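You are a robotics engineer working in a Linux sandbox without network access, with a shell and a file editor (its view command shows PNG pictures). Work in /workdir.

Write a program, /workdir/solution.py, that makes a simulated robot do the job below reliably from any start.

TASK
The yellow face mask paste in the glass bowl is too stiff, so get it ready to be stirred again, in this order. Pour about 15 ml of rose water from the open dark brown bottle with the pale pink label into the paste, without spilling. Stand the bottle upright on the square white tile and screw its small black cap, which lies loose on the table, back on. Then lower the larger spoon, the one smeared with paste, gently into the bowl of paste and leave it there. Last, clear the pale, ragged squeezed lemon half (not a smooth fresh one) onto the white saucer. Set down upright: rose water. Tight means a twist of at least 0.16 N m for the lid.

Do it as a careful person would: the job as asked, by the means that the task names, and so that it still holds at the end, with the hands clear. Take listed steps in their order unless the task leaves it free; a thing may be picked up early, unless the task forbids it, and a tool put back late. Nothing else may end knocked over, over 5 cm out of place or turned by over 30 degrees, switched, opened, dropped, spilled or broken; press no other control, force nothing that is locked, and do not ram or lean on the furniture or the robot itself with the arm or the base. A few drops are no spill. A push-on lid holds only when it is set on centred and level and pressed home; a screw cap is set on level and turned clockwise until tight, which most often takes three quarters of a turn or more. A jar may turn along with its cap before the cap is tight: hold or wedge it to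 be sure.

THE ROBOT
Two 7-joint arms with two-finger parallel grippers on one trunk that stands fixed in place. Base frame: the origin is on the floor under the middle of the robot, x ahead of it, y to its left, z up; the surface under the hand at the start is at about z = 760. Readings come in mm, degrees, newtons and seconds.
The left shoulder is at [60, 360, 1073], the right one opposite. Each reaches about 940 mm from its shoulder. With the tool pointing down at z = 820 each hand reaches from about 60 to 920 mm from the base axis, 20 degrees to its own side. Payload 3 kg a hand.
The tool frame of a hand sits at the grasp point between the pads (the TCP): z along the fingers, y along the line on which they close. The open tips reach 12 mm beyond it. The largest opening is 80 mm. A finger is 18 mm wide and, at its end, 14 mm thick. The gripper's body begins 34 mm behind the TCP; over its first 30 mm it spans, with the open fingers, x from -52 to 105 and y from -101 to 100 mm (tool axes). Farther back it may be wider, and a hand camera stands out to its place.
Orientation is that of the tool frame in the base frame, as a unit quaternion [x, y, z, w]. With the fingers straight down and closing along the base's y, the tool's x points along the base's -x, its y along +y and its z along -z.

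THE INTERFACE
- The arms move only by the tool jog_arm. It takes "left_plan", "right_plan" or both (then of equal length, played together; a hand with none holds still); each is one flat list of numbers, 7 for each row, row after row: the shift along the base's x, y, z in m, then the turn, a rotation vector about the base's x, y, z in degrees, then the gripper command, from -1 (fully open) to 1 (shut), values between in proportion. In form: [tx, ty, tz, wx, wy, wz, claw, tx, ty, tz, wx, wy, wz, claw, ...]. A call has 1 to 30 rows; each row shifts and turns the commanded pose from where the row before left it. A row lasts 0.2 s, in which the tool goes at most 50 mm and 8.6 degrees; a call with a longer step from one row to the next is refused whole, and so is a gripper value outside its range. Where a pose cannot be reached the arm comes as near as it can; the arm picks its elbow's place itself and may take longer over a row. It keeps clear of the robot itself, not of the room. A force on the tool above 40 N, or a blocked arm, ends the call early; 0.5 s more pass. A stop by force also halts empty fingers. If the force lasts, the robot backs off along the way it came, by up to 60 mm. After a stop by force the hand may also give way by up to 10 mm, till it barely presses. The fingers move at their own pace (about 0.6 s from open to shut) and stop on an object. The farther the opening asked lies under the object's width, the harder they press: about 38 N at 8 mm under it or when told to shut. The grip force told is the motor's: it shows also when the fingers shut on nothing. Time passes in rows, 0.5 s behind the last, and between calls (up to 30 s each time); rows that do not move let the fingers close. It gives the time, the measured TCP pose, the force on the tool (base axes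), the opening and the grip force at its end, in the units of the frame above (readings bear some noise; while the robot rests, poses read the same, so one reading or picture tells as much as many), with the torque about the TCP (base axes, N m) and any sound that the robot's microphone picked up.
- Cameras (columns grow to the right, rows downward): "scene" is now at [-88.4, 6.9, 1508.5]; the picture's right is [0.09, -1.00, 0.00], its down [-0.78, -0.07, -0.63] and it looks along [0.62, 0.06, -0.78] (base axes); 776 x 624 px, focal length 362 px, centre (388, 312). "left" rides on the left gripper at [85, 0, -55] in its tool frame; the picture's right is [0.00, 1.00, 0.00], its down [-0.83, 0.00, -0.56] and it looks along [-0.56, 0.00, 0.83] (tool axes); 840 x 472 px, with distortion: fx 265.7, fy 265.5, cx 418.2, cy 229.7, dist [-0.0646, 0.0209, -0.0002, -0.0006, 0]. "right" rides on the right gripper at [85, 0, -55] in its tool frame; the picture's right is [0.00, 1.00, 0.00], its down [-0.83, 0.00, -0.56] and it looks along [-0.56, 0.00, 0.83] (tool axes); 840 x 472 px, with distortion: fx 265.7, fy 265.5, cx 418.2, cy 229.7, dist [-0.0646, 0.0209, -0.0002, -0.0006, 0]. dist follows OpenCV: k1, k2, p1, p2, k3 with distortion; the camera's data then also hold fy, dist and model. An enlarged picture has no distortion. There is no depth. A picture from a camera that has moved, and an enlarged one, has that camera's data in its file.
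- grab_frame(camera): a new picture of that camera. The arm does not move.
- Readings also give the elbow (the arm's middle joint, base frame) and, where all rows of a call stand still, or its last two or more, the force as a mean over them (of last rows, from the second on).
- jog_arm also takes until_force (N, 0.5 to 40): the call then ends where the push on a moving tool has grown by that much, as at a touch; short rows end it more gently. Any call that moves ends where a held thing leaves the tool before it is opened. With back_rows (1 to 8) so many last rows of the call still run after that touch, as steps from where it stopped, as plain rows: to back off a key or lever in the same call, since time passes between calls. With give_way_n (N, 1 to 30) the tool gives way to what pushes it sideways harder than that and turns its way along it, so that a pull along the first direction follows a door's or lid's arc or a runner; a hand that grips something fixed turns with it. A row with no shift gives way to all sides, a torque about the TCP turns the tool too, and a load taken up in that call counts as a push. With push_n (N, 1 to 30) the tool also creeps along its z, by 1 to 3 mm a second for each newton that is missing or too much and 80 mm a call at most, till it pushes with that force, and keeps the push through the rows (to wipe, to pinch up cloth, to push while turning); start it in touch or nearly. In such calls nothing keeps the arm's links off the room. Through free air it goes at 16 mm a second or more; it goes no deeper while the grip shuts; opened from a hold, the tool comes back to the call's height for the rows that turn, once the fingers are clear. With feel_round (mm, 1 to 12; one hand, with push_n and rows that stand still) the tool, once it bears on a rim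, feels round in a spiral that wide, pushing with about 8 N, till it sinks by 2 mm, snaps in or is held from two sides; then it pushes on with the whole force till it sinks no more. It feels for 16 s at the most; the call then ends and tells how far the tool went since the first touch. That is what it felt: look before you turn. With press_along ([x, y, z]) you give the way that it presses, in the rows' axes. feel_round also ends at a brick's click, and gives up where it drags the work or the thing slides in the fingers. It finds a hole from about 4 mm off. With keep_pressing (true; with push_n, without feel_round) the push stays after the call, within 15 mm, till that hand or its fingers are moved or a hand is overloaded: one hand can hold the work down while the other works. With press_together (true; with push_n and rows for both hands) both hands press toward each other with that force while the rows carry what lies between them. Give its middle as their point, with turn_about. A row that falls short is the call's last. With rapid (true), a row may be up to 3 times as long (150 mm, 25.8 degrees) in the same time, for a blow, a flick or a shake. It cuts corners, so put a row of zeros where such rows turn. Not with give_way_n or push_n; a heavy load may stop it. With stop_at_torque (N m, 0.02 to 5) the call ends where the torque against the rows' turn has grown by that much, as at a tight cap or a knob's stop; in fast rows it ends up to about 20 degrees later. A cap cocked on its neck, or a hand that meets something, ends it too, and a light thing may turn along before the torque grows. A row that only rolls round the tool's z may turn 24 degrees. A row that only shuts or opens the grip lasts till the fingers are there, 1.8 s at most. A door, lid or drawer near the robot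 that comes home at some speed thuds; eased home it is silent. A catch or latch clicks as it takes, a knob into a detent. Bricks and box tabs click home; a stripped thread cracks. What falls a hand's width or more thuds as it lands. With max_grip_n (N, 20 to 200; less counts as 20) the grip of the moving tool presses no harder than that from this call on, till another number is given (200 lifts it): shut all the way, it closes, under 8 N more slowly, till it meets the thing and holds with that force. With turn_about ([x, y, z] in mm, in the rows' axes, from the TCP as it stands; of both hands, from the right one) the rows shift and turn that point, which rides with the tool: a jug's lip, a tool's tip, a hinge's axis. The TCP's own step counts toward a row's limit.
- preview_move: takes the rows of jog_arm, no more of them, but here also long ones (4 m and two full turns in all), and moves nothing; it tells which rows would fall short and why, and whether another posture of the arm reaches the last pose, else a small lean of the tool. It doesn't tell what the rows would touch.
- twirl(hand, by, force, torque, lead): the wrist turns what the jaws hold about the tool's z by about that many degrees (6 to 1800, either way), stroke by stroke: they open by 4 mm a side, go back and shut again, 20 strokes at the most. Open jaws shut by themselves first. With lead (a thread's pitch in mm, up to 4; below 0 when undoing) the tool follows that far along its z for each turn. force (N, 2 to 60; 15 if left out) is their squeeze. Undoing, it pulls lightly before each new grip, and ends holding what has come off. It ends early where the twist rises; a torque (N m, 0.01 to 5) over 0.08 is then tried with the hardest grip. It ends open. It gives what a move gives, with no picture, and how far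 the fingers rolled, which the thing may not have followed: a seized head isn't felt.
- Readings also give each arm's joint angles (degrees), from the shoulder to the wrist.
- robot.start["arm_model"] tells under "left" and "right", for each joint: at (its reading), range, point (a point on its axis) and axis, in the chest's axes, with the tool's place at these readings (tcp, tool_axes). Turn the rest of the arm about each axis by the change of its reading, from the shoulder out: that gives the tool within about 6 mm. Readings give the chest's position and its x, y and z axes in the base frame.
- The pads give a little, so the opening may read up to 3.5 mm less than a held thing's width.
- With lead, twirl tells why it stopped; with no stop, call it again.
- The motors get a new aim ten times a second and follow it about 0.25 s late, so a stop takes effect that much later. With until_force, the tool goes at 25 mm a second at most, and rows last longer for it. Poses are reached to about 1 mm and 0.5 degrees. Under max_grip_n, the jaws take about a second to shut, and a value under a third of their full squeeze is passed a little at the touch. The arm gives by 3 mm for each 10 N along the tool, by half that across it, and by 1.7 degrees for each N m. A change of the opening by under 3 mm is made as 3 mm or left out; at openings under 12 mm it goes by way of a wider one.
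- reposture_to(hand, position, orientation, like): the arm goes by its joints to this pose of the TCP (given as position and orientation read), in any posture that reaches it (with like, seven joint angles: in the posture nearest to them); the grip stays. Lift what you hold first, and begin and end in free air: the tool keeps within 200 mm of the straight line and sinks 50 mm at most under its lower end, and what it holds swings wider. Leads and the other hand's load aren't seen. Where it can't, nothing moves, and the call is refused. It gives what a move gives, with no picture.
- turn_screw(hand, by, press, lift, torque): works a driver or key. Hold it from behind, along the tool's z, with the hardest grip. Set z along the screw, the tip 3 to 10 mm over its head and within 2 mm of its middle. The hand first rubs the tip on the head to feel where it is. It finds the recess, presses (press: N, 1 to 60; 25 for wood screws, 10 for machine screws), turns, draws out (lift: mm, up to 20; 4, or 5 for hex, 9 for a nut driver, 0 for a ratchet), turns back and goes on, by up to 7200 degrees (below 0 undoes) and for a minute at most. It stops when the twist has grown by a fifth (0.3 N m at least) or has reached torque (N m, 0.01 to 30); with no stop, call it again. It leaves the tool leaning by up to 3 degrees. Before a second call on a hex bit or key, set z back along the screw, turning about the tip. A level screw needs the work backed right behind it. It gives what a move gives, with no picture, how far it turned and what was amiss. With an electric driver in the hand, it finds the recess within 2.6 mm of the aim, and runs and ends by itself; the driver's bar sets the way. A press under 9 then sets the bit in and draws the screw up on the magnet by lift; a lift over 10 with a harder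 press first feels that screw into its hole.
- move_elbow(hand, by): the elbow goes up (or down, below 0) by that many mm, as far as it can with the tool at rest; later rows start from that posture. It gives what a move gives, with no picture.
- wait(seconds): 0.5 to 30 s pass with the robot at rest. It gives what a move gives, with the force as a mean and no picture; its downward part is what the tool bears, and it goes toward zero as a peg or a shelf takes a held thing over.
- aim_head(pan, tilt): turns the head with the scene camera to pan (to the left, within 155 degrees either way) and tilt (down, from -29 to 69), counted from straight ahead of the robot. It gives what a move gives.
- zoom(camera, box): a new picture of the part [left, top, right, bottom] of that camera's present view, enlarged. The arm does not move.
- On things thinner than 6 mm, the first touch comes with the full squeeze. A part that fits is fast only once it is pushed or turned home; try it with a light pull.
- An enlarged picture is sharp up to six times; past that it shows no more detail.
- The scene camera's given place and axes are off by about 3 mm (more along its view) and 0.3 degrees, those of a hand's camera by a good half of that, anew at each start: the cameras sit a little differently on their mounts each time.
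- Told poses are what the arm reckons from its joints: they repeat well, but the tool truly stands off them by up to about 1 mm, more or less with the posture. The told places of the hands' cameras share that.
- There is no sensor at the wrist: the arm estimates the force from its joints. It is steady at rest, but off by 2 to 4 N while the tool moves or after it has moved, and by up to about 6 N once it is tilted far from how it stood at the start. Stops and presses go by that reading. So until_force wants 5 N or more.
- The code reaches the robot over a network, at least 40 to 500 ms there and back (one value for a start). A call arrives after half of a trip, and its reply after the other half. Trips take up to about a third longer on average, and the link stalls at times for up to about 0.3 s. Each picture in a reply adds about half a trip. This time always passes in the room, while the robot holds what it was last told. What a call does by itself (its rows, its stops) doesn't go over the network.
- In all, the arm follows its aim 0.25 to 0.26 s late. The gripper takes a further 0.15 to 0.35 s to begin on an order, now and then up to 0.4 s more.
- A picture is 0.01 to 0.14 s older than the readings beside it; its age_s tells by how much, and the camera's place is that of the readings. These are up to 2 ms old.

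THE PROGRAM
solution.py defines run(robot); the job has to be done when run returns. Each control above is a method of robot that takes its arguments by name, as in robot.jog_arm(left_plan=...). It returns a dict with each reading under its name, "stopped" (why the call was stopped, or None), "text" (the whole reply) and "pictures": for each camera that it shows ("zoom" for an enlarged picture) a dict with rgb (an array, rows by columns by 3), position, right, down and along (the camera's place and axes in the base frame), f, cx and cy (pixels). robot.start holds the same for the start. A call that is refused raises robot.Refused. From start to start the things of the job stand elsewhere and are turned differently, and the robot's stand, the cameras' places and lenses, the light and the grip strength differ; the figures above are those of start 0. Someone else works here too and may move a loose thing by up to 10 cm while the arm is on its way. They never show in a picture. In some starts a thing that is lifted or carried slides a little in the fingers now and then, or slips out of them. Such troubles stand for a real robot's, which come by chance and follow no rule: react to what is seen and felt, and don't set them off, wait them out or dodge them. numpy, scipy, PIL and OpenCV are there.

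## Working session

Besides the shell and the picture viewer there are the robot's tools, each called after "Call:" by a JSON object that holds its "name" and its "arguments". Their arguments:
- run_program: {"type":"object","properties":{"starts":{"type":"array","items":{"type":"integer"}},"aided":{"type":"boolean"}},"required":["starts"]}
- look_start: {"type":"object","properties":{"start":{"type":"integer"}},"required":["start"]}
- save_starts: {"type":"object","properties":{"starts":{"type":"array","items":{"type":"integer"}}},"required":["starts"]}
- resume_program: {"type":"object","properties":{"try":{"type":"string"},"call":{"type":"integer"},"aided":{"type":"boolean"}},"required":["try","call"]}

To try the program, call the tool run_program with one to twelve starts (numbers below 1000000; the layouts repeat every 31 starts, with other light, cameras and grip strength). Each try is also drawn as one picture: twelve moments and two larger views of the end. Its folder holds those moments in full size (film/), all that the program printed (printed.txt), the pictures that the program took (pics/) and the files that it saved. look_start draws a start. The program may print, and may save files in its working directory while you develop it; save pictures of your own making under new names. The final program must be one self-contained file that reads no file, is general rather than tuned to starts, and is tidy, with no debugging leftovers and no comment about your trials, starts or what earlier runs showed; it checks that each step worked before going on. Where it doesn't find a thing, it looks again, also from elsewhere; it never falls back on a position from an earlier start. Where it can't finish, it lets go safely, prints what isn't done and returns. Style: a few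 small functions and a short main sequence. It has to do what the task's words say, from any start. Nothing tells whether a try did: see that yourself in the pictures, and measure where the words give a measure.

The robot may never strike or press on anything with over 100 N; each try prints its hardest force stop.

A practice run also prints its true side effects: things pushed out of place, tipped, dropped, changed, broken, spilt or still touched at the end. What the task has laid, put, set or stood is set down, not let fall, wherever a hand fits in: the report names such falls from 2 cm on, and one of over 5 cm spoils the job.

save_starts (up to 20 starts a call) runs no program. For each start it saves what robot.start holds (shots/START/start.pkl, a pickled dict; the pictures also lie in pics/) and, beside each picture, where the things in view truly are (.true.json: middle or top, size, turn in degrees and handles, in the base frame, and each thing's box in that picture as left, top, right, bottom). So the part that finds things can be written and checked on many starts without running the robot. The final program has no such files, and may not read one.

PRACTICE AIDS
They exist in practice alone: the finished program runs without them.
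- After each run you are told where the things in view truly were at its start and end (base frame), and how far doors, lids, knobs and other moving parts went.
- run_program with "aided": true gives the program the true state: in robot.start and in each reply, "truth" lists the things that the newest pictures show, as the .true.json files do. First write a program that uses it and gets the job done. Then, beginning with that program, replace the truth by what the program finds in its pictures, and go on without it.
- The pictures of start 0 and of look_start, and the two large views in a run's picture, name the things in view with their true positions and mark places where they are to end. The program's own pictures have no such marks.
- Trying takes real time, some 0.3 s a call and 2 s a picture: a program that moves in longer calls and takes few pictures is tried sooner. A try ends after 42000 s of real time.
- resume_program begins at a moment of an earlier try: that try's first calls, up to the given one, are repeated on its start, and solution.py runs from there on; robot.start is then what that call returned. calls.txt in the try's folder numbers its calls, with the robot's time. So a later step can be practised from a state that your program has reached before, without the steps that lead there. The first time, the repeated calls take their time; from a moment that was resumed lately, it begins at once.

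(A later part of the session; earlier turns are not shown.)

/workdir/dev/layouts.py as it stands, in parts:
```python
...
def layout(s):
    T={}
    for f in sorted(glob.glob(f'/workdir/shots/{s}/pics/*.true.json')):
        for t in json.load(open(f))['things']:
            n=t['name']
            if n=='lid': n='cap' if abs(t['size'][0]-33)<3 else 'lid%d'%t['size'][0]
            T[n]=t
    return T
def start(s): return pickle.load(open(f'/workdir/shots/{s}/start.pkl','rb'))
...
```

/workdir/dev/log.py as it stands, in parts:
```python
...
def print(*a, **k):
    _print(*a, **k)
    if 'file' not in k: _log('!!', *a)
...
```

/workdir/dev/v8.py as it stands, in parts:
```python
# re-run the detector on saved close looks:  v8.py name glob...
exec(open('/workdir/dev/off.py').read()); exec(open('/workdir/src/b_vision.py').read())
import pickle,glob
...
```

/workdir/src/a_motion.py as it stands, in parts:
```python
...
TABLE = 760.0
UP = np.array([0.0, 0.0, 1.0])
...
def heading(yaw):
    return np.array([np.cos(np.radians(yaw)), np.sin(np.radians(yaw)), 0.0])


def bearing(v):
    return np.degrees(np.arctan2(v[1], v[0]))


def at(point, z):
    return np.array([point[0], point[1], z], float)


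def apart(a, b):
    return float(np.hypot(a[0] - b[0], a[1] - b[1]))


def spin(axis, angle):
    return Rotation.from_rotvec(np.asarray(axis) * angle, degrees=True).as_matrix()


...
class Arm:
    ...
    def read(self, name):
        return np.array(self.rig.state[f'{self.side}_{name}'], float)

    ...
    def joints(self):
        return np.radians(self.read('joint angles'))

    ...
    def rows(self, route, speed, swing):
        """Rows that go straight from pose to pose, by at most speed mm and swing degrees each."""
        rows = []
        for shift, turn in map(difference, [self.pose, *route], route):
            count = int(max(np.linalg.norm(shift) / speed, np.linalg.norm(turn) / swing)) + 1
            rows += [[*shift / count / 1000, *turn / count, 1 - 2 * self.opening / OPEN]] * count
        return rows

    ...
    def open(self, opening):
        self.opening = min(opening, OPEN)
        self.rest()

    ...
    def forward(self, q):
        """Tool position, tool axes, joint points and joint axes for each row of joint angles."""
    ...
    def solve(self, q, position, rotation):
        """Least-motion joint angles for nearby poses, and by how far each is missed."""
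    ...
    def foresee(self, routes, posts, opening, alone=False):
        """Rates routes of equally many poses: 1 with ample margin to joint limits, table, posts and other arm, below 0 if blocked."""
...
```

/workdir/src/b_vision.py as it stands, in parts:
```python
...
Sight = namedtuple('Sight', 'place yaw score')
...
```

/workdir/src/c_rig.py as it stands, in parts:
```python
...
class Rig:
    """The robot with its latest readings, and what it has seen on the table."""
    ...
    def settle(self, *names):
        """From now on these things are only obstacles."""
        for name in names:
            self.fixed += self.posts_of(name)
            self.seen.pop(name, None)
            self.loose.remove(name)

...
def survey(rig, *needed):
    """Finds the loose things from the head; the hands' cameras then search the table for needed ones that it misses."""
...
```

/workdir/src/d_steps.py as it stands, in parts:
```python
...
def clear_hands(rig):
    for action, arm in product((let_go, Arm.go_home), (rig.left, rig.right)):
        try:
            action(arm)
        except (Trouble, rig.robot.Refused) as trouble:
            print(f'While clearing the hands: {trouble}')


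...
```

```bash
cd /workdir && cat dev/log.py dev/ladder.py dev/off.py dev/layouts.py && python dev/layouts.py; cat shots/1/pics/*scene*.true.json | head -60; ls runs/022_start32 | head -100
```

```text
# ======== development logging (not part of the final program)
import pickle as _pk, time as _time, traceback as _tb
np.set_printoptions(precision=1, suppress=True, linewidth=220)
_NAMES = {'bottle': 'rose water bottle', 'bowl': 'glass mixing bowl', 'tile': 'white test tile', 'spoon': 'dessert spoon',
          'lemon': 'squeezed lemon half', 'saucer': 'saucer', 'cap': 'cap', 'empty bowl': 'empty glass bowl'}
_G = {'n': 0, 'pic': None, 'truth': {}, 'f': open('log.txt', 'w'), 'rig': None, 'ncall': 0, 'fresh': set()}
def _log(*a):
    r = _G['rig']
    print('%6.1f #%d' % (r.state['t'] if r else 0, _G['ncall']), *a, file=_G['f'], flush=True)
_print = print
def print(*a, **k):
    _print(*a, **k)
    if 'file' not in k: _log('!!', *a)
def _true(name):
    return _G['truth'].get(_NAMES[name])
def _short(t): return t and '%s yaw %s tilt %s z %s' % (t['centre'], t.get('yaw'), t.get('tilt'), t.get('foot_top_z'))
_call = Rig.call
def _c(self, control, **kw):
    _G['rig'] = self; _G['ncall'] += 1
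    o = _call(self, control, **kw)
    if o.get('stopped'): _log('stopped', control, o['stopped'][:150])
    for l in o['text'].split('\n'):
        if any(w in l for w in ('sound', 'heard', 'fall short')): _log('   ', control, l[:170])
    if o.get('pictures'):
        _G['pic'] = list(o['pictures'].values())[0]; _G['n'] += 1
    _G['fresh'] = set()
    for t in o.get('truth') or []:
        n = t['name']
        if n == 'lid':
            if abs(t['size'][0] - 33) > 3: continue
            n = 'cap'
        if n == 'fresh lemon half': continue
        old = _G['truth'].get(n); _G['truth'][n] = t; _G['fresh'].add(n)
        held = [a for a in (self.left, self.right) if a.opening == 0 and np.linalg.norm(a.pose[0] - t['centre']) < 75]
        if held and n in ('rose water bottle', 'cap', 'dessert spoon', 'squeezed lemon half'):
            a = min(held, key=lambda a: np.linalg.norm(a.pose[0] - t['centre'])); p, R = a.pose
            rel = (np.array(t['centre']) - p) @ R
            last = _G.get('rel' + n)
            if last is None or np.linalg.norm(rel - last) > 2.0:
                _log('   in hand', a.side, n, rel, 'tilt', t.get('tilt'), 'pitch %.1f' % np.degrees(np.arctan2(-R[2, 2], R[2, 0])), 'w', a.width); _G['rel' + n] = rel
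        elif old and np.linalg.norm(np.array(old['centre']) - t['centre']) > 2.5:
            _log('   MOVED', n, old['centre'], '->', _short(t)); _G.pop('rel' + n, None)
    return o
Rig.call = _c
def _save(tag, **extra):
    f = '%03d_%s.pkl' % (_G['ncall'], tag.replace(' ', '_'))
    _pk.dump({'pic': _G['pic'], 'truth': dict(_G['truth']), 'state': {k: v for k, v in _G['rig'].state.items() if k not in ('pictures', 'truth')}, **extra}, open(f, 'wb'))
_detect = detect
def detect(picture, name, centre, reach, taken=()):
    s = _detect(picture, name, centre, reach, taken); t = _true(name); e = ''
    if t:
        true = np.array(t['centre'], float) + (61 * heading(t['yaw']) if name == 'spoon' else 0)
        e = 'err %s' % (s.place - true)[:2] + (' dyaw %.0f' % ((s.yaw - t['yaw'] + 180) % 360 - 180) if name == 'spoon' else '')
    cam = 'scene' if picture['position'][2] > 1400 else min((_G['rig'].left, _G['rig'].right), key=lambda a: np.linalg.norm(a.lens['position'] - picture['position'])).side
    _log('see', name, cam, 'reach', reach, s.place[:2], '%.2f' % s.score, e, 'LOW' if s.score < THINGS[name].least else '')
    if reach < 200: _save(f'{name}_{cam}', name=name, centre=centre, reach=reach, sight=tuple(s))
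    return s
_fit = fit
def fit(picture, centre, outlines, *a):
    c, s = _fit(picture, centre, outlines, *a)
    if _G['rig'] is None:
        _log('camera error', (centre - c)[[2, 0, 1]], '%.2f' % s); return c, s
    t = _true('bottle' if len(outlines) == 2 else 'cap')
    _log('mouth' if len(outlines) == 2 else 'captop', c, '%.2f' % s, 'guess', centre, 'true', _short(t)); _save('ring', centre=centre, outlines=outlines, found=c)
    return c, s
_ld = liquid_depth
def liquid_depth(picture, mouth):
    d = _ld(picture, mouth); _log('DEPTH', d and round(d, 2)); _save('depth', mouth=mouth); return d
_choose = Rig.choose
def _ch(self, options, posts, opening):
    t = _time.process_time(); o = _choose(self, options, posts, opening)
    r = o.arm.foresee([o.route], posts, opening)[0]
    _log('choose', len(options), o.arm.side, 'rating %.2f cost %.2f' % (r, o.cost), 'yaw %.0f pitch %.0f' % (bearing(o.route[-1][1][:, 1]) + 90, np.degrees(np.arctan2(-o.route[-1][1][2, 2], o.route[-1][1][2, 0]))), '%.1fs' % (_time.process_time() - t))
    return o
Rig.choose = _ch
def _wrap(name, show=lambda a, r: ''):
    f = globals()[name]
    def g(*a, **k):
        r = f(*a, **k); _log(name, show(a, r)); return r
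    globals()[name] = g
_wrap('tilt_bottle', lambda a, r: 'ANGLE %.1f mouth %s' % (a[2], a[1]))
_wrap('stroke', lambda a, r: 'angle %d twist %.2f cap %s bottle %s' % (a[2], r, _short(_true('cap')), _short(_true('bottle'))))
_wrap('release', lambda a, r: '%s %s' % (a[0].side, a[0].pose[0]))
_shut = Arm.shut
def _sh(self, *a):
    try: return _shut(self, *a)
    finally: _log('shut', self.side, self.width, self.read('gripper_force'))
Arm.shut = _sh
for _k, _f in list(STEPS.items()):
    def _g(rig, k=_k, f=_f):
        _log('==== STEP', k); f(rig); _log('==== done', k)
    STEPS[_k] = _g
_run = run
def run(robot):
    try: _run(robot)
    except Exception:
        _log(_tb.format_exc()); raise
    finally:
        r = _G['rig']; r.zoom('scene', MIDDLE, 400); _save('end')
        _log('END', {n: _short(_true(n)) for n in ('bottle', 'cap', 'tile', 'spoon', 'bowl', 'lemon', 'saucer')})


def pour(rig):
    take_bottle(rig)
    mouth, depth = measure_bottle(rig)
    angle = np.interp(depth, (30, 46.5, 60, 80), (62, 73, 78, 86))
    for k in range(9):
        angle += (2, 0, 2, 2, 2, 0, 3, 3, 3)[k] if k else 2
        tilt_bottle(rig, mouth, angle)
        mouth, depth = measure_bottle(rig)
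        if depth > 84:
            break
STEPS['pour the rose water'] = pour
import sys,time; sys.path.insert(0,'/workdir/dev')
from layouts import *
exec(open('/workdir/src/a_motion.py').read())
np.set_printoptions(precision=1,suppress=True,linewidth=170)
class FakeRobot: pass
class FakeRig:
    def __init__(s,n):
        s.robot=FakeRobot(); s.robot.start=start(n); s.state=dict(s.robot.start)
        s.left=Arm(s,'left'); s.right=Arm(s,'right')
        for a in (s.left,s.right): s.do(a,[a.home])
    def do(s,a,route):
        r,q=a.foresee([route],[],80); s.state[a.side+'_joint angles']=np.degrees(q[0])
        s.state[a.side+'_position']=route[-1][0]; s.state[a.side+'_orientation']=Rotation.from_matrix(route[-1][1]).as_quat()
def world(n):
    T=layout(n); c=np.array(T['squeezed lemon half']['centre'][:2])-(178,115)
    W={k:np.array(T[v]['centre']) for k,v in dict(bottle='rose water bottle',bowl='glass mixing bowl',tile='white test tile',spoon='dessert spoon',lemon='squeezed lemon half',saucer='saucer').items()}
    W['cap']=at(c,770); W['syaw']=T['dessert spoon']['yaw']
    clutter=[(c[0]+x,c[1]+y,r,760+h) for x,y,r,h in [(45,-445,15,14),(-85,-465,46,86),(35,-595,22,76),(-80,-585,35,100),(170,-560,64,75),(345,-365,30,40),(210,-570,42,57),(25,475,31,50),(185,465,57,48),(175,590,34,90)]]
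    P=dict(bottle=[(*W['bottle'][:2],22,863)],bowl=[(*W['bowl'][:2],57,808)],tile=[(*W['tile'][:2],60,767)],cap=[(*c,17,780)],lemon=[(*W['lemon'][:2],30,792)],saucer=[(*W['saucer'][:2],75,780)],
       spoon=[(*(W['spoon']+k*heading(W['syaw']))[:2],15,774) for k in (-75,-45,-15,15,45,70)],clutter=clutter)
    return W,P
def posts(P,*skip): return [p for k,v in P.items() if k not in skip for p in v]
import json,pickle,glob,numpy as np
def layout(s):
    T={}
    for f in sorted(glob.glob(f'/workdir/shots/{s}/pics/*.true.json')):
        for t in json.load(open(f))['things']:
            n=t['name']
            if n=='lid': n='cap' if abs(t['size'][0]-33)<3 else 'lid%d'%t['size'][0]
            T[n]=t
    return T
def start(s): return pickle.load(open(f'/workdir/shots/{s}/start.pkl','rb'))
if __name__=='__main__':
    for s in range(31):
        T=layout(s); S=start(s)
        def g(n):
            t=T.get(n); 
            return '      --      ' if t is None else '%4d,%4d,%4d'%(t['centre'][0],t['centre'][1],t.get('yaw',0))
        print('%2d'%s,' | '.join(g(n) for n in ['rose water bottle','glass mixing bowl','white test tile','cap','dessert spoon','squeezed lemon half','saucer']),np.round(S['left_position']),np.round(S['right_position']),S['head pan, tilt'])
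 0  430, -94,  88 |  782,-180, 173 |  605,-195,  -4 |       --       |  550, 265,-158 |  618,  75,   0 |  738, 216, -84 [ 502.  224. 1086.] [ 550. -347. 1068.] [5.2, 51.2]
 1  594,-227, 132 |  820, -79,  73 |  508, -89, 178 |  390, -90,  90 |  591, 180, 167 |  568,  25,   0 |  826, 137,  96 [ 555.  140. 1059.] [ 536. -311. 1127.] [0.3, 42.0]
 2  569,-248,  38 |  816, -71,   4 |  512,-106,  52 |  390, -90,  90 |  371, 127, -82 |  568,  25,   0 |  776, 176,-129 [ 571.  109. 1064.] [ 468. -298. 1131.] [4.6, 56.2]
 3  373, -97, -30 |  771, -71,-132 |  519,-190,  81 |  390,  10,  90 |  396, 273, -35 |  568, 125,   0 |  765, 193,-170 [ 598.  272. 1048.] [ 618. -262. 1119.] [4.0, 44.2]
 4  730,-258, -19 |  792, -62, -26 |  569,-188, -46 |  540,  10,  90 |  511, 309,-128 |  718, 125,   0 |  949, 341, 124 [ 570.  247. 1081.] [ 632. -245. 1126.] [11.7, 48.6]
 5  651,-141, -13 |  822, -11,  32 |  342,-227, 172 |       --       |  511, 320, 159 |  568, 125,   0 |  823, 281, -54 [ 615.  239. 1113.] [ 582. -306. 1065.] [-2.0, 53.5]
 6  541,-176, -89 |  678,-199,-128 |  382,-220, 179 |  390, -90,  90 |  335, 196,  97 |  568,  25,   0 |  768, 143, -43 [ 573.  192. 1072.] [ 562. -296. 1053.] [1.4, 55.7]
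 7  657,-112,-153 |  861, -74, 164 |  616,-224, 169 |  540, -40,  90 |  534, 107, 149 |  718,  75,   0 |  878, 250, 118 [ 578.  189. 1043.] [ 471. -222. 1113.] [2.4, 41.8]
 8  589, -31,-142 |  830, -14,-128 |  467,-246, 138 |  390,  10,  90 |  373, 185,-172 |  568, 125,   0 |  753, 207,  67 [ 516.  198. 1079.] [ 583. -231. 1101.] [9.2, 44.5]
 9  557, -31, -62 |  852,-106,-126 |  475,-225,  71 |  440, -40,  90 |  433, 155,-142 |  618,  75,   0 |  668, 268, -10 [ 601.  269. 1142.] [ 585. -199. 1144.] [6.7, 46.0]
10  789,-266,  94 |  658,-287, -80 |  495,-322,  -6 |  540,-140,  90 |  507,  -2, 145 |  718, -25,   0 |  736, 158,-156 [ 599.   98. 1095.] [ 522. -399. 1125.] [-15.7, 39.6]
11  374,-246,-125 |  758,-163,-123 |  343,-118,   6 |  390,  10,  90 |  474, 294,-171 |  568, 125,   0 |  771, 237,  98 [ 505.  124. 1129.] [ 566. -370. 1113.] [12.8, 47.9]
12  718,-142, -77 |  822, -74,-171 |  636, -45,-170 |  490,  10,  90 |  423, 257, 121 |  668, 125,   0 |  890, 276, 116 [ 654.  206. 1134.] [ 593. -271. 1081.] [-4.9, 51.1]
13  655,-112,-118 |  583, 106,  90 |  533,-128, -38 |  540,  10,  90 |  545, 301, -54 |  718, 125,   0 |  877,  80, -98 [ 511.  265. 1135.] [ 520. -185. 1056.] [4.2, 48.5]
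14  479,-176, 162 |  625, -88,  17 |  369,-153, -90 |  390,  10,  90 |  412, 160, 179 |  568, 125,   0 |  756, 130, 151 [ 583.  141. 1074.] [ 471. -205. 1106.] [-10.9, 46.4]
15  431,-128, 102 |  812, -84,  22 |  658,-213, -76 |  440, -40,  90 |  489, 281,-143 |  618,  75,   0 |  710, 251,  69 [ 482.  182. 1076.] [ 593. -354. 1092.] [-8.0, 52.8]
16  474,-230, -75 |  827,   1,  44 |  716,-187,-134 |  490,  10,  90 |  588, -83, -73 |  668, 125,   0 |  825, 231,  62 [ 591.  228. 1060.] [ 533. -314. 1090.] [6.4, 37.4]
17  661,-123,  40 |  790, -23,  23 |  478,-196,   5 |  390,  10,  90 |  318, 214,  52 |  568, 125,   0 |  751, 243, -33 [ 489.  255. 1061.] [ 502. -178. 1092.] [-4.4, 55.5]
18  691, -83, -84 |  676,-238,  68 |  419,-311, 157 |  390, -90,  90 |  354, 216, -55 |  568,  25,   0 |  814, 116,-167 [ 613.  219. 1123.] [ 536. -355. 1054.] [-10.7, 58.7]
19  494, 107, 125 |  719,-156,-104 |  392,-237,  79 |  440,  10,  90 |  383, 166, 103 |  618, 125,   0 |  879, 320,  69 [ 577.  336. 1119.] [ 531. -227. 1052.] [9.9, 41.4]
20  591, 100, 167 |  771,-102,  31 |  640,-284, -33 |  540, -40,  90 |  498, 272, 140 |  718,  75,   0 |  889, 210, -26 [ 584.  236. 1052.] [ 490. -215. 1145.] [-5.3, 51.7]
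21  362,-141, -78 |  706,  25, 142 |  609,-188,  58 |  390,  10,  90 |  346, 185, -90 |  568, 125,   0 |  802, 225, -64 [ 596.  208. 1075.] [ 633. -205. 1075.] [-4.0, 48.1]
22  514,  -2,-112 |  685, -81,  70 |  514,-295, -33 |  440, -40,  90 |  368, 117,-147 |  618,  75,   0 |  629, 229, 109 [ 623.  258. 1048.] [ 499. -250. 1057.] [8.4, 47.9]
23  782,-244, 168 |  890,-108, 101 |  577,-199, -39 |  540, -40,  90 |  527, 173,   8 |  718,  75,   0 |  911, 164,   6 [ 562.  144. 1134.] [ 578. -269. 1112.] [-7.8, 40.2]
24  537,-309,  27 |  843,-219,  34 |  587,-178,  38 |  440, -90,  90 |  413,  21, 151 |  618,  25,   0 |  582, 193,-178 [ 652.   47. 1045.] [ 464. -318. 1130.] [5.9, 40.8]
25  318,-113,  64 |  743,-140,  57 |  475,-124,   1 |  390, -90,  90 |  369,  83, 149 |  568,  25,   0 |  713, 118,-167 [ 596.  154. 1111.] [ 488. -275. 1069.] [-0.7, 47.7]
26  638,-123, -58 |  852,  36, -81 |  540,-251, 130 |  490,  10,  90 |  470, 289, -75 |  668, 125,   0 |  923, 356, -59 [ 541.  210. 1043.] [ 528. -216. 1039.] [8.8, 35.7]
27  397,-166,  74 |  688,-211, -52 |  499,-159, -96 |  390, -90,  90 |  376, 101, -90 |  568,  25,   0 |  639, 184,-116 [ 638.  193. 1102.] [ 530. -349. 1091.] [8.3, 58.7]
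28  731,-128,  -5 |  826,-197, -92 |  479,-354,  69 |  490,-140,  90 |  439, 103, 123 |  668, -25,   0 |  885,   9, 178 [ 688.  125. 1135.] [ 604. -318. 1080.] [-3.0, 49.0]
29  605,-199, -38 |  750,-108,-157 |  526,-103, -87 |  540,  10,  90 |  463, 175, -49 |  718, 126,   0 |  874, 258, 172 [ 533.  153. 1085.] [ 573. -266. 1084.] [4.4, 48.2]
30  537,-218, 163 |  706,-135,-159 |  396,-185,-117 |  440, -40,  90 |  412, 135,  84 |  618,  75,   0 |  728, 234, -53 [ 512.  112. 1140.] [ 506. -350. 1123.] [7.2, 55.9]
{"time_s": 0.0, "things": [{"name": "rose water bottle", "centre": [594.0, -227.0, 811.0], "size": [43.0, 43.0, 103.0], "yaw": 132.0, "tilt": 0, "foot_top_z": [760.0, 863.0], "box": [455, 320, 472, 351]}, {"name": "glass mixing bowl", "centre": [820.0, -79.0, 784.0], "size": [114.0, 112.0, 48.0], "yaw": 73.0, "tilt": 0, "foot_top_z": [760.0, 808.0], "box": [396, 281, 428, 306]}, {"name": "white test tile", "centre": [508.0, -89.0, 763.0], "size": [100.0, 100.0, 7.0], "yaw": 178.0, "tilt": 0, "foot_top_z": [760.0, 767.0], "box": [403, 354, 438, 382]}, {"name": "dessert spoon", "centre": [591.0, 180.0, 767.0], "size": [176.0, 35.0, 14.0], "yaw": 167.0, "tilt": 0, "foot_top_z": [760.0, 774.0], "handles": [[615.0, 175.0, 768.0]], "box": [320, 327, 345, 367]}, {"name": "squeezed lemon half", "centre": [568.0, 25.0, 775.0], "corners": [[544.0, 29.0, 777.0], [569.0, 1.0, 777.0], [598.0, 17.0, 777.0], [561.0, 53.0, 772.0]], "top_z": 792.0, "box": [373, 341, 390, 356]}, {"name": "saucer", "centre": [826.0, 137.0, 770.0], "size": [150.0, 146.0, 20.0], "yaw": 96.0, "tilt": 0, "foot_top_z": [760.0, 780.0], "box": [333, 284, 373, 309]}, {"name": "empty glass bowl", "centre": [575.0, 375.0, 784.0], "size": [114.0, 112.0, 48.0], "yaw": 90.0, "tilt": 0, "foot_top_z": [760.0, 808.0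], "box": [248, 327, 287, 359]}, {"name": "dial", "centre": [415.0, 385.0, 808.0], "moves": "turns", "axis": [0.0, 0.0, -1.0], "pivot": [415.0, 385.0, 799.0], "now": 0.0, "shut_open": [0.0, 355.0], "box": [233, 374, 260, 397]}, {"name": "kitchen timer", "centre": [415.0, 385.0, 777.0], "size": [62.0, 62.0, 34.0], "yaw": 70.0, "tilt": 0, "foot_top_z": [760.0, 794.0], "box": [237, 385, 263, 404]}, {"name": "lid", "centre": [390.0, -90.0, 770.0], "size": [33.0, 33.0, 20.0], "yaw": 90.0, "tilt": 0, "foot_top_z": [760.0, 780.0], "box": [417, 394, 430, 409]}, {"name": "lid", "centre": [565.0, 500.0, 842.0], "size": [61.0, 61.0, 15.0], "yaw": 90.0, "tilt": 0, "foot_top_z": [834.0, 849.0], "box": [209, 326, 233, 344]}, {"name": "teaspoon", "centre": [435.0, -535.0, 767.0], "size": [140.0, 29.0, 14.0], "yaw": 98.0, "tilt": 0, "foot_top_z": [760.0, 774.0], "handles": [[438.0, -554.0, 767.0]], "box": [559, 385, 605, 394]}, {"name": "fresh lemon half", "centre": [735.0, -455.0, 774.0], "corners": [[708.0, -451.0, 766.0], [731.0, -482.0, 765.0], [762.0, -459.0, 765.0], [739.0, -428.0, 765.0]], "top_z": 799.0, "box": [512, 307, 529, 322]}, {"name": "lid", "centre": [305.0, -555.0, 841.0], "size": [92.0, 92.0, 10.0], "yaw": 110.0, "tilt": 0, "foot_top_z": [836.0, 846.0], "box": [606, 399, 652, 437]}, {"name": "small glass jar", "centre": [565.0, 500.0, 803.0], "size": [68.0, 68.0, 86.0], "yaw": 90.0, "tilt": 0, "foot_top_z": [760.0, 846.0], "box": [212, 334, 241, 361]}]}006_bottle_scene.pkl
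007_cap_scene.pkl
008_bowl_scene.pkl
009_empty_bowl_scene.pkl
010_tile_scene.pkl
011_saucer_scene.pkl
012_spoon_scene.pkl
013_lemon_scene.pkl
018_bottle_right.pkl
020_bottle_right.pkl
022_ring.pkl
027_ring.pkl
028_depth.pkl
031_bowl_left.pkl
034_bowl_left.pkl
036_bowl_left.pkl
038_bowl_left.pkl
044_ring.pkl
045_depth.pkl
048_bowl_left.pkl
051_bowl_left.pkl
053_bowl_left.pkl
055_bowl_left.pkl
061_ring.pkl
062_depth.pkl
065_bowl_left.pkl
068_bowl_left.pkl
070_bowl_left.pkl
072_bowl_left.pkl
078_ring.pkl
079_depth.pkl
082_bowl_left.pkl
085_bowl_left.pkl
087_bowl_left.pkl
089_bowl_left.pkl
095_ring.pkl
096_depth.pkl
099_bowl_left.pkl
102_bowl_left.pkl
104_bowl_left.pkl
106_bowl_left.pkl
112_ring.pkl
113_depth.pkl
116_bowl_left.pkl
119_bowl_left.pkl
121_bowl_left.pkl
123_bowl_left.pkl
129_ring.pkl
130_depth.pkl
133_bowl_left.pkl
136_bowl_left.pkl
138_bowl_left.pkl
140_bowl_left.pkl
146_ring.pkl
147_depth.pkl
150_bowl_left.pkl
153_bowl_left.pkl
155_bowl_left.pkl
157_bowl_left.pkl
163_ring.pkl
164_depth.pkl
165_ring.pkl
168_tile_left.pkl
171_tile_left.pkl
175_ring.pkl
178_tile_left.pkl
182_bottle_scene.pkl
183_cap_scene.pkl
184_bowl_scene.pkl
185_empty_bowl_scene.pkl
186_saucer_scene.pkl
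187_spoon_scene.pkl
188_lemon_scene.pkl
191_cap_left.pkl
193_cap_left.pkl
200_bottle_right.pkl
202_bottle_right.pkl
204_ring.pkl
207_ring.pkl
211_ring.pkl
215_ring.pkl
251_ring.pkl
257_bowl_scene.pkl
258_empty_bowl_scene.pkl
259_saucer_scene.pkl
260_spoon_scene.pkl
261_lemon_scene.pkl
263_bowl_scene.pkl
264_empty_bowl_scene.pkl
265_saucer_scene.pkl
266_spoon_scene.pkl
267_lemon_scene.pkl
269_bowl_scene.pkl
270_empty_bowl_scene.pkl
271_saucer_scene.pkl
272_spoon_scene.pkl
273_lemon_scene.pkl
275_bowl_scene.pkl
276_empty_bowl_scene.pkl
277_saucer_scene.pkl
```

```bash
cd /workdir && cat runs/022_start32/log.txt | cut -c1-220 | tail -90; nproc; free -g
```

```text
 399.4 #218 shut left 31.9 25.6
 404.1 #220    in hand right rose water bottle [2.5 0.6 0.8] tilt 0 pitch 22.1 w 42.0
 404.1 #220    in hand right cap [ 45.6  -0.2 -18. ] tilt 0 pitch 22.1 w 42.0
 404.1 #220 stroke angle 44 twist 0.12 cap [510.0, -90.0, 866.0] yaw -34.0 tilt 0 z [856.0, 876.0] bottle [511.0, -89.0, 819.0] yaw 130.0 tilt 0 z [767.0, 870.0]
 408.3 #222    in hand left cap [-3.7 -0.1  2.4] tilt 1 pitch 26.7 w 31.9
 408.3 #222 shut left 31.9 25.0
 412.5 #224    in hand right cap [ 45.6  -0.4 -17.9] tilt 1 pitch 22.2 w 42.0
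 412.5 #224 stroke angle 44 twist -0.06 cap [510.0, -90.0, 866.0] yaw -78.0 tilt 1 z [856.0, 876.0] bottle [510.0, -90.0, 819.0] yaw 129.0 tilt 1 z [767.0, 871.0]
 416.7 #226    in hand left cap [-3.8 -0.3  3.2] tilt 1 pitch 27.2 w 31.5
 416.7 #226 shut left 31.5 25.0
 421.8 #228    in hand right cap [ 44.6  -0.  -17.7] tilt 1 pitch 22.1 w 42.0
 421.8 #228 stroke angle 44 twist 0.02 cap [510.0, -90.0, 865.0] yaw -122.0 tilt 1 z [855.0, 876.0] bottle [510.0, -90.0, 819.0] yaw 129.0 tilt 1 z [767.0, 871.0]
 426.0 #230    in hand left cap [-3.5  0.1  4.3] tilt 1 pitch 26.9 w 31.9
 426.0 #230 shut left 31.9 24.7
 431.1 #232    in hand right cap [ 44.6  -0.4 -17.5] tilt 1 pitch 22.1 w 42.0
 431.1 #232 stroke angle 44 twist 0.03 cap [510.0, -90.0, 865.0] yaw -166.0 tilt 1 z [855.0, 875.0] bottle [510.0, -90.0, 819.0] yaw 129.0 tilt 1 z [767.0, 871.0]
 435.3 #234    in hand left cap [-3.   0.   1.7] tilt 1 pitch 26.6 w 31.9
 435.3 #234 shut left 31.9 25.2
 440.0 #236    in hand right cap [ 43.3  -0.1 -18.3] tilt 1 pitch 22.2 w 41.8
 440.0 #236 stroke angle 44 twist -0.11 cap [510.0, -91.0, 864.0] yaw 150.0 tilt 1 z [854.0, 875.0] bottle [510.0, -90.0, 819.0] yaw 128.0 tilt 1 z [767.0, 871.0]
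 444.4 #238    in hand left cap [-4.6 -0.5  5. ] tilt 1 pitch 26.9 w 31.7
 444.4 #238 shut left 31.7 24.4
 449.4 #240    in hand right cap [ 43.2  -0.2 -18. ] tilt 1 pitch 22.1 w 41.6
 449.4 #240 stroke angle 44 twist 0.14 cap [510.0, -91.0, 864.0] yaw 107.0 tilt 1 z [854.0, 874.0] bottle [510.0, -90.0, 819.0] yaw 127.0 tilt 1 z [767.0, 871.0]
 453.5 #242    in hand left cap [-1.6 -0.1  3. ] tilt 1 pitch 26.8 w 31.9
 453.5 #242 shut left 31.9 25.6
 456.3 #243    in hand right rose water bottle [ 0.4 -0.1 -3.5] tilt 2 pitch 22.1 w 42.4
 456.3 #243    in hand left cap [0.1 0.4 7.2] tilt 2 pitch 27.1 w 31.5
 458.6 #244    in hand right cap [ 41.7  -0.5 -22. ] tilt 2 pitch 22.1 w 42.4
 458.6 #244 stroke angle 44 twist 0.35 cap [509.0, -95.0, 864.0] yaw 86.0 tilt 2 z [853.0, 875.0] bottle [510.0, -93.0, 819.0] yaw 118.0 tilt 2 z [767.0, 871.0]
 462.9 #246    in hand left cap [-2.4  0.2  7.6] tilt 2 pitch 26.5 w 31.9
 462.9 #246 shut left 31.9 25.0
 464.3 #247    in hand left cap [-1.1  0.2  9.2] tilt 2 pitch 27.3 w 31.7
 465.8 #248    in hand right cap [ 41.4  -0.2 -22.3] tilt 2 pitch 22.2 w 42.6
 465.8 #248 stroke angle 15 twist 0.57 cap [509.0, -95.0, 864.0] yaw 85.0 tilt 2 z [853.0, 875.0] bottle [510.0, -94.0, 819.0] yaw 117.0 tilt 2 z [766.0, 872.0]
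 469.0 #250 release left [512.2 -22.6 902. ]
 469.0 #251 captop [509.2 -95.9 873.3] 0.74 guess [510.4 -89.9 874.4] true [509.0, -95.0, 864.0] yaw 85.0 tilt 2 z [853.0, 875.0]
 471.6 #252    MOVED cap [509.0, -95.0, 864.0] -> [510.0, -92.0, 864.0] yaw 85.0 tilt 0 z [853.0, 874.0]
 473.6 #253 release right [ 497.9 -158.5  845.6]
 473.6 #253 ==== done screw the cap on
 473.6 #253 ==== STEP lay the spoon in the bowl
 483.9 #256 see bowl scene reach 560 [818.2 -75.8] 0.72 err [-1.8  3.2] 
 483.9 #257 see bowl scene reach 25 [817.2 -76.1] 0.78 err [-2.8  2.9] 
 483.9 #257 see empty bowl scene reach 560 [571.4 379.6] 0.54 err [-3.6  4.6] 
 483.9 #258 see empty bowl scene reach 25 [570.7 378.6] 0.64 err [-4.3  3.6] 
 483.9 #258 see saucer scene reach 560 [821.1 140.5] 0.96 err [-4.9  3.5] 
 483.9 #259 see saucer scene reach 25 [820.1 139.7] 0.99 err [-5.9  2.7] 
 483.9 #259 see spoon scene reach 560 [527.  197.6] 0.77 err [-4.5  3.8] dyaw -1 
 483.9 #260 see spoon scene reach 25 [526.6 197. ] 0.80 err [-4.9  3.2] dyaw -1 
 483.9 #260 see lemon scene reach 560 [563.9  28.2] 0.96 err [-4.1  3.2] 
 483.9 #261 see lemon scene reach 25 [563.4  28. ] 0.93 err [-4.6  3. ] 
 483.9 #261 !! Trying to lay the spoon in the bowl: there is no free way for the hand
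 483.9 #261 ==== STEP lay the spoon in the bowl
 483.9 #262 see bowl scene reach 560 [818.  -75.9] 0.71 err [-2.   3.1] 
 483.9 #263 see bowl scene reach 25 [817.1 -76. ] 0.78 err [-2.9  3. ] 
 483.9 #263 see empty bowl scene reach 560 [571.3 379.6] 0.52 err [-3.7  4.6] 
 483.9 #264 see empty bowl scene reach 25 [570.7 378.6] 0.64 err [-4.3  3.6] 
 483.9 #264 see saucer scene reach 560 [821.  140.6] 0.96 err [-5.   3.6] 
 483.9 #265 see saucer scene reach 25 [820.1 139.7] 0.98 err [-5.9  2.7] 
 483.9 #265 see spoon scene reach 560 [526.7 197.7] 0.77 err [-4.9  4. ] dyaw -1 
 483.9 #266 see spoon scene reach 25 [526.6 197. ] 0.80 err [-4.9  3.2] dyaw -1 
 483.9 #266 see lemon scene reach 560 [563.8  28.3] 0.96 err [-4.2  3.3] 
 483.9 #267 see lemon scene reach 25 [563.4  28. ] 0.93 err [-4.6  3. ] 
 483.9 #267 !! Trying to lay the spoon in the bowl: there is no free way for the hand
 483.9 #267 ==== STEP lay the spoon in the bowl
 483.9 #268 see bowl scene reach 560 [817.8 -75.6] 0.70 err [-2.2  3.4] 
 483.9 #269 see bowl scene reach 25 [817.1 -76.1] 0.78 err [-2.9  2.9] 
 483.9 #269 see empty bowl scene reach 560 [571.2 379.6] 0.53 err [-3.8  4.6] 
 483.9 #270 see empty bowl scene reach 25 [570.7 378.6] 0.64 err [-4.3  3.6] 
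 483.9 #270 see saucer scene reach 560 [821.  140.6] 0.96 err [-5.   3.6] 
 483.9 #271 see saucer scene reach 25 [820.1 139.7] 0.98 err [-5.9  2.7] 
 483.9 #271 see spoon scene reach 560 [526.8 197.7] 0.77 err [-4.8  3.9] dyaw -1 
 483.9 #272 see spoon scene reach 25 [526.6 197. ] 0.80 err [-5.   3.3] dyaw -1 
 483.9 #272 see lemon scene reach 560 [563.8  28.3] 0.96 err [-4.2  3.3] 
 483.9 #273 see lemon scene reach 25 [563.4  28. ] 0.93 err [-4.6  3. ] 
 483.9 #273 !! Trying to lay the spoon in the bowl: there is no free way for the hand
 483.9 #273 ==== STEP lay the spoon in the bowl
 483.9 #274 see bowl scene reach 560 [817.9 -75.8] 0.71 err [-2.1  3.2] 
 483.9 #275 see bowl scene reach 25 [817.1 -76. ] 0.78 err [-2.9  3. ] 
 483.9 #275 see empty bowl scene reach 560 [571.3 379.6] 0.52 err [-3.7  4.6] 
 483.9 #276 see empty bowl scene reach 25 [570.7 378.6] 0.64 err [-4.3  3.6] 
 483.9 #276 see saucer scene reach 560 [821.  140.6] 0.96 err [-5.   3.6] 
 483.9 #277 see saucer scene reach 25 [820.1 139.7] 0.98 err [-5.9  2.7] 
 483.9 #277 see spoon scene reach 560 [526.7 197.7] 0.77 err [-4.9  4. ] dyaw -1 
 483.9 #278 see spoon scene reach 25 [526.6 197. ] 0.80 err [-4.9  3.2] dyaw -1 
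 483.9 #278 see lemon scene reach 560 [563.8  28.3] 0.96 err [-4.2  3.3] 
 483.9 #279 see lemon scene reach 25 [563.4  27.9] 0.93 err [-4.6  2.9] 
 483.9 #279 !! Trying to lay the spoon in the bowl: there is no free way for the hand
 483.9 #279 !! Not done: lay the spoon in the bowl; clear the lemon onto the saucer
 483.9 #280 END {'bottle': '[510.0, -92.0, 818.0] yaw 117.0 tilt 0 z [767.0, 870.0]', 'cap': '[510.0, -92.0, 863.0] yaw 85.0 tilt 0 z [853.0, 873.0]', 'tile': '[508.0, -89.0, 763.0] yaw 178.0 tilt 0 z [760.0, 767.0]', 's
2
               total        used        free      shared  buff/cache   available
Mem:               3           0           3           0           0           3
Swap:              0           0           0
```

```bash
cd /workdir && ls runs/022_start32 | grep -v pkl; ls runs/022_start32/film; ls runs/022_start32/pics | head -20; head -40 runs/022_start32/log.txt | cut -c1-200; sed -n 1,30p runs/022_start32/calls.txt | cut -c1-200
```

```text
calls.txt
film
film.png
log.txt
pics
printed.txt
solution.py
00_0s.png
01_20s.png
02_46s.png
03_71s.png
04_101s.png
05_131s.png
06_180s.png
07_226s.png
08_283s.png
09_352s.png
10_435s.png
11_514s.png
000_left.json
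000_left.png
000_right.json
000_right.png
000_scene.json
000_scene.png
005_scene.json
005_scene.png
006_zoom.json
006_zoom.png
007_zoom.json
007_zoom.png
008_zoom.json
008_zoom.png
009_zoom.json
009_zoom.png
010_zoom.json
010_zoom.png
011_zoom.json
011_zoom.png
   0.0 #0 camera error [ 1.9  0.8 -0.6] 0.62
   0.0 #0 camera error [ 0.7  1.5 -1.1] 0.59
   0.0 #0 ==== STEP pour the rose water
   9.1 #5 see bottle scene reach 560 [ 590.8 -227.5] 0.57 err [-3.2 -0.5] 
   9.1 #6 see bottle scene reach 25 [ 590.7 -226.1] 0.72 err [-3.3  0.9] 
   9.1 #6 see cap scene reach 560 [386.1 -87.6] 0.60 err [-3.9  2.4] 
   9.1 #7 see cap scene reach 25 [384.9 -88.9] 0.80 err [-5.1  1.1] 
   9.1 #7 see bowl scene reach 560 [818.  -75.8] 0.82 err [-2.   3.2] 
   9.1 #8 see bowl scene reach 25 [817.  -76.4] 0.87 err [-3.   2.6] 
   9.1 #8 see empty bowl scene reach 560 [571.3 379.7] 0.53 err [-3.7  4.7] 
   9.1 #9 see empty bowl scene reach 25 [570.7 378.6] 0.64 err [-4.3  3.6] 
   9.1 #9 see tile scene reach 560 [504.8 -86.9] 0.95 err [-3.2  2.1] 
   9.1 #10 see tile scene reach 25 [503.7 -87.2] 0.96 err [-4.3  1.8] 
   9.1 #10 see saucer scene reach 560 [821.1 140.6] 0.96 err [-4.9  3.6] 
   9.1 #11 see saucer scene reach 25 [820.1 139.7] 0.98 err [-5.9  2.7] 
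   9.1 #11 see spoon scene reach 560 [526.8 196.8] 0.76 err [-4.8  3. ] dyaw 0 
   9.1 #12 see spoon scene reach 25 [526.5 197. ] 0.81 err [-5.1  3.3] dyaw -1 
   9.1 #12 see lemon scene reach 560 [564.1  28.2] 0.95 err [-3.9  3.2] 
   9.1 #13 see lemon scene reach 25 [563.4  27.9] 0.93 err [-4.6  2.9] 
   9.1 #16 choose 24 right rating 1.00 cost 0.00 yaw 70 pitch 22 0.1s
  27.3 #18 see bottle right reach 25 [ 593.6 -227.7] 0.74 err [-0.4 -0.7] 
  29.9 #20 see bottle right reach 25 [ 594.7 -227.1] 0.83 err [ 0.7 -0.1] 
  32.9 #22 mouth [ 594.4 -227.1  863. ] 0.64 guess [ 594.3 -228.   862.9] true [594.0, -227.0, 811.0] yaw 132.0 tilt 0 z [760.0, 863.0]
  37.0 #24    in hand right rose water bottle [ 2.  -0.1 -1.1] tilt 0 pitch 21.9 w 42.6
  37.0 #24 shut right 42.6 24.9
  40.6 #27 mouth [ 594.4 -227.5  922.8] 0.74 guess [ 593.8 -226.7  922.5] true [594.0, -227.0, 871.0] yaw 132.0 tilt 0 z [820.0, 923.0]
  40.6 #28 DEPTH 57.52
  40.6 #29 choose 7 left rating 1.00 cost 0.12 yaw 114 pitch 90 0.0s
  46.3 #31 see bowl left reach 25 [821.8 -80.9] 0.85 err [ 1.8 -1.9] 
  46.3 #32 choose 72 right rating 0.35 cost 0.02 yaw 80 pitch 22 0.5s
  51.5 #34 see bowl left reach 25 [821.7 -80.6] 0.69 err [ 1.7 -1.6] 
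  53.8 #36 see bowl left reach 25 [821.7 -81. ] 0.85 err [ 1.7 -2. ] 
  56.2 #38 see bowl left reach 25 [821.8 -80.9] 0.84 err [ 1.8 -1.9] 
  71.2 #42 tilt_bottle ANGLE 79.1 mouth [ 49.2   0.8 -20.4]
  73.1 #44 mouth [ 815.6 -109.4  928.4] 0.67 guess [ 815.3 -109.   928.6] true [815.0, -109.0, 877.0] yaw 142.0 tilt 0 z [826.0, 929.0]
  73.1 #45 DEPTH 60.78
  73.1 #46 choose 7 left rating 1.00 cost 0.12 yaw 114 pitch 90 0.0s
  76.8 #48 see bowl left reach 25 [820.8 -80.3] 0.65 err [ 0.8 -1.3] 
  76.8 #49 choose 72 right rating 0.35 cost 0.00 yaw 80 pitch 22 0.6s
  80.8 #51 see bowl left reach 25 [820.7 -80.4] 0.65 err [ 0.7 -1.4] 
1 5.2 s jog_arm
2 7.6 s jog_arm
3 9.1 s aim_head
4 9.4 s grab_frame
5 9.9 s zoom
6 11.3 s zoom
7 12.4 s zoom
8 13.0 s zoom
9 13.8 s zoom
10 14.7 s zoom
11 15.3 s zoom
12 18.4 s zoom
13 19.4 s zoom
14 19.9 s grab_frame
15 20.4 s grab_frame
16 21.2 s preview_move
17 27.3 s jog_arm
18 27.6 s zoom
19 29.9 s jog_arm
20 30.2 s zoom
21 32.9 s jog_arm
22 33.2 s zoom
23 35.1 s jog_arm
24 37.0 s jog_arm
25 38.8 s jog_arm
26 40.6 s wait
27 41.0 s zoom
28 41.9 s zoom
29 42.5 s preview_move
30 46.3 s jog_arm
```

View /workdir/start0/pics/000_scene.png

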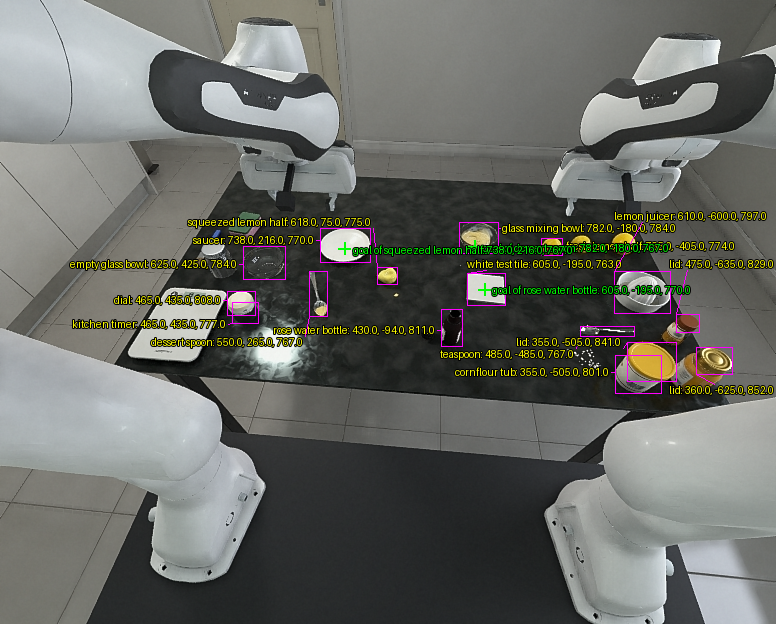

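```bash
cd /workdir && cat > dev/sim.py <<'EOF'
"""Offline kinematic stand-in: runs the steps with true places, to check the planning on all layouts."""
import sys, time; sys.path.insert(0, '/workdir/dev')
from layouts import layout, start
for f in ('a_motion', 'b_vision', 'c_rig', 'd_steps'):
    exec(compile(open(f'/workdir/src/{f}.py').read(), f'/workdir/src/{f}.py', 'exec'))
np.set_printoptions(precision=1, suppress=True, linewidth=200)
mounting_error = lambda p: np.zeros(3)
def world(n, rng=None):
    T = layout(n); c = np.array(T['squeezed lemon half']['centre'][:2]) - (178, 115)
    W = {k: [at(T[v]['centre'], TABLE), T[v].get('yaw', 0)] for k, v in dict(bottle='rose water bottle', bowl='glass mixing bowl', tile='white test tile', spoon='dessert spoon', lemon='squeezed lemon half', saucer='saucer').items()}
    W['cap'] = [at(c, TABLE), 0]; W['spoon'][0] += 61 * heading(W['spoon'][1]); W['empty bowl'] = [at(c + (185, 465), TABLE), 0]
    clutter = [(c[0] + x, c[1] + y, r, 760 + h) for x, y, r, h in [(45, -445, 15, 14), (-85, -465, 56, 96), (35, -595, 32, 86), (-80, -585, 45, 105), (170, -560, 74, 85), (345, -365, 40, 45), (210, -570, 42, 57), (25, 475, 41, 55), (175, 590, 44, 95)]]
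    return W, clutter
class Refused(Exception): pass
class Fake:
    Refused = Refused
    def __init__(s, n):
        s.start = start(n); s.rig = None; s.t = 0; s.W, s.clutter = world(n); s.held = {}; s.depth = 50; s.log = []
    def jog_arm(s, **kw):
        out = {'stopped': None, 'text': ''}
        for side in ('left', 'right'):
            if side + '_plan' not in kw: continue
            a = getattr(s.rig, side); rows = np.reshape(kw[side + '_plan'], (-1, 7)); assert len(rows) <= 30
            p, R = a.pose; q = a.joints[None]; p0, R0 = a.forward(q)[:2]; dp = p - p0[0]; dR = R0[0].T @ R
            for r in rows:
                assert np.linalg.norm(r[:3]) <= 0.05 and np.linalg.norm(r[3:6]) <= 8.6
                p = p + 1000 * r[:3]; R = spin(r[3:6], 1) @ R
                q, miss = a.solve(q, (p - dp)[None], (R @ dR.T)[None]); s.t += 0.2
            if miss[0] > 1:
                p1, R1 = a.forward(q)[:2]; p, R = p1[0] + dp, R1[0] @ dR
            w = (1 - rows[-1, 6]) * 40
            if w < 1:
                if side not in s.held:
                    d = {k: apart(v[0] - (96 * heading(v[1]) if k == 'spoon' else 0), p) for k, v in s.W.items() if k in ('bottle', 'cap', 'spoon', 'lemon') and not (k == 'bottle' and side == 'left' and p[2] > 850) and not (k == 'cap' and side == 'right' and 0)}
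                    k = min(d, key=d.get); s.held[side] = k, (s.W[k][0] - p) @ R, heading(s.W[k][1]) @ R
                k, rel, h = s.held[side]; s.W[k] = [p + R @ rel, bearing(R @ h)]; w = dict(bottle=42, cap=32, spoon=9, lemon=41)[k]
            else: s.held.pop(side, None)
            out.update({side + '_position': p, side + '_orientation': Rotation.from_matrix(R).as_quat(), side + '_joint angles': np.degrees(q[0]), side + '_width': w})
        s.t += 0.8; out['t'] = s.t
        return out
    def preview_move(s, **kw): return {'text': ''}
    def wait(s, **kw): return {}
    def aim_head(s, **kw): return {}
    def reposture_to(s, hand, position, orientation, like):
        a = getattr(s.rig, hand); q = np.radians(like)[None]; R = Rotation.from_quat(orientation).as_matrix()
        for _ in range(10): q, miss = a.solve(q, np.array(position)[None], R[None])
        s.log.append('REPOSTURE ' + hand)
        return {hand + '_joint angles': np.degrees(q[0]), hand + '_position': position, hand + '_orientation': orientation, 'stopped': None, 'text': ''}
def _inspect(self, name, camera, place):
    p, yaw = self.robot.W[name]
    return Sight(at(p, self.floors[name]), yaw, 0.9) if apart(p, place) < 25 else None
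Rig.inspect = _inspect
Rig.scan = lambda self, name, camera, centre, reach, picture=None: _inspect(self, name, camera, self.robot.W[name][0])
Rig.zoom = Rig.photo = lambda self, *a, **k: {'rgb': 0}
obstacles = lambda pictures, known: list(RIG.robot.clutter)
_choose = Rig.choose
def _ch(self, options, posts, opening, *a, **k):
    t = time.process_time(); who = sys._getframe(1).f_code.co_qualname.replace('.<locals>', '')
    try: o = _choose(self, options, posts, opening, *a, **k)
    except Trouble:
        self.robot.log.append(f'{who}:NONE'); raise
    r = o.arm.foresee([o.route], posts, opening)[0]
    self.robot.log.append('%s:%s%.2f' % (who, o.arm.side[0], r)); self.robot.cpu = max(getattr(self.robot, 'cpu', 0), time.process_time() - t); self.robot.last = o
    return o
Rig.choose = _ch
def make(n):
    global RIG
    robot = Fake(n); RIG = robot.rig = Rig(robot); return RIG
EOF
cat > dev/s1.py <<'EOF'
exec(open('/workdir/dev/sim.py').read())
def ready(n):
    rig = make(n); W = rig.robot.W
    W['bottle'][0] = W['tile'][0] + 7*UP; W['cap'][0] = W['tile'][0] + 100*UP; rig.floors['bottle'] = TABLE+7
    survey(rig); rig.settle('tile','bottle','cap'); return rig
if __name__ == '__main__':
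  for n in map(int, sys.argv[1].split(',')) if len(sys.argv) > 1 else range(31):
    rig = ready(n)
    for f in (lay_spoon, clear_lemon):
        try: f(rig)
        except Trouble as t: rig.robot.log.append(str(t)); clear_hands(rig)
    print(n, rig.robot.log, '%.1f' % rig.robot.cpu, flush=True)
EOF
time python dev/s1.py
```

```text
0 ['lay_spoon.plan_taking:NONE', 'there is no free way for the hand', 'clear_lemon.plan_taking:l1.00', 'clear_lemon.plan_laying:l1.00'] 1.6
1 ['lay_spoon.plan_taking:NONE', 'there is no free way for the hand', 'clear_lemon.plan_taking:l1.00', 'clear_lemon.plan_laying:l1.00'] 1.6
2 ['lay_spoon.plan_taking:NONE', 'there is no free way for the hand', 'clear_lemon.plan_taking:l1.00', 'clear_lemon.plan_laying:l1.00'] 1.6
3 ['lay_spoon.plan_taking:r0.88', 'lay_spoon.plan_laying:r0.99', 'REPOSTURE right', 'clear_lemon.plan_taking:l1.00', 'clear_lemon.plan_laying:l1.00'] 1.6Traceback (most recent call last):
  File "/workdir/dev/s1.py", line 12, in <module>
    print(n, rig.robot.log, '%.1f' % rig.robot.cpu, flush=True)
                                     ^^^^^^^^^^^^^
AttributeError: 'Fake' object has no attribute 'cpu'

real	0m13.086s
user	0m11.454s
sys	0m1.502s
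```

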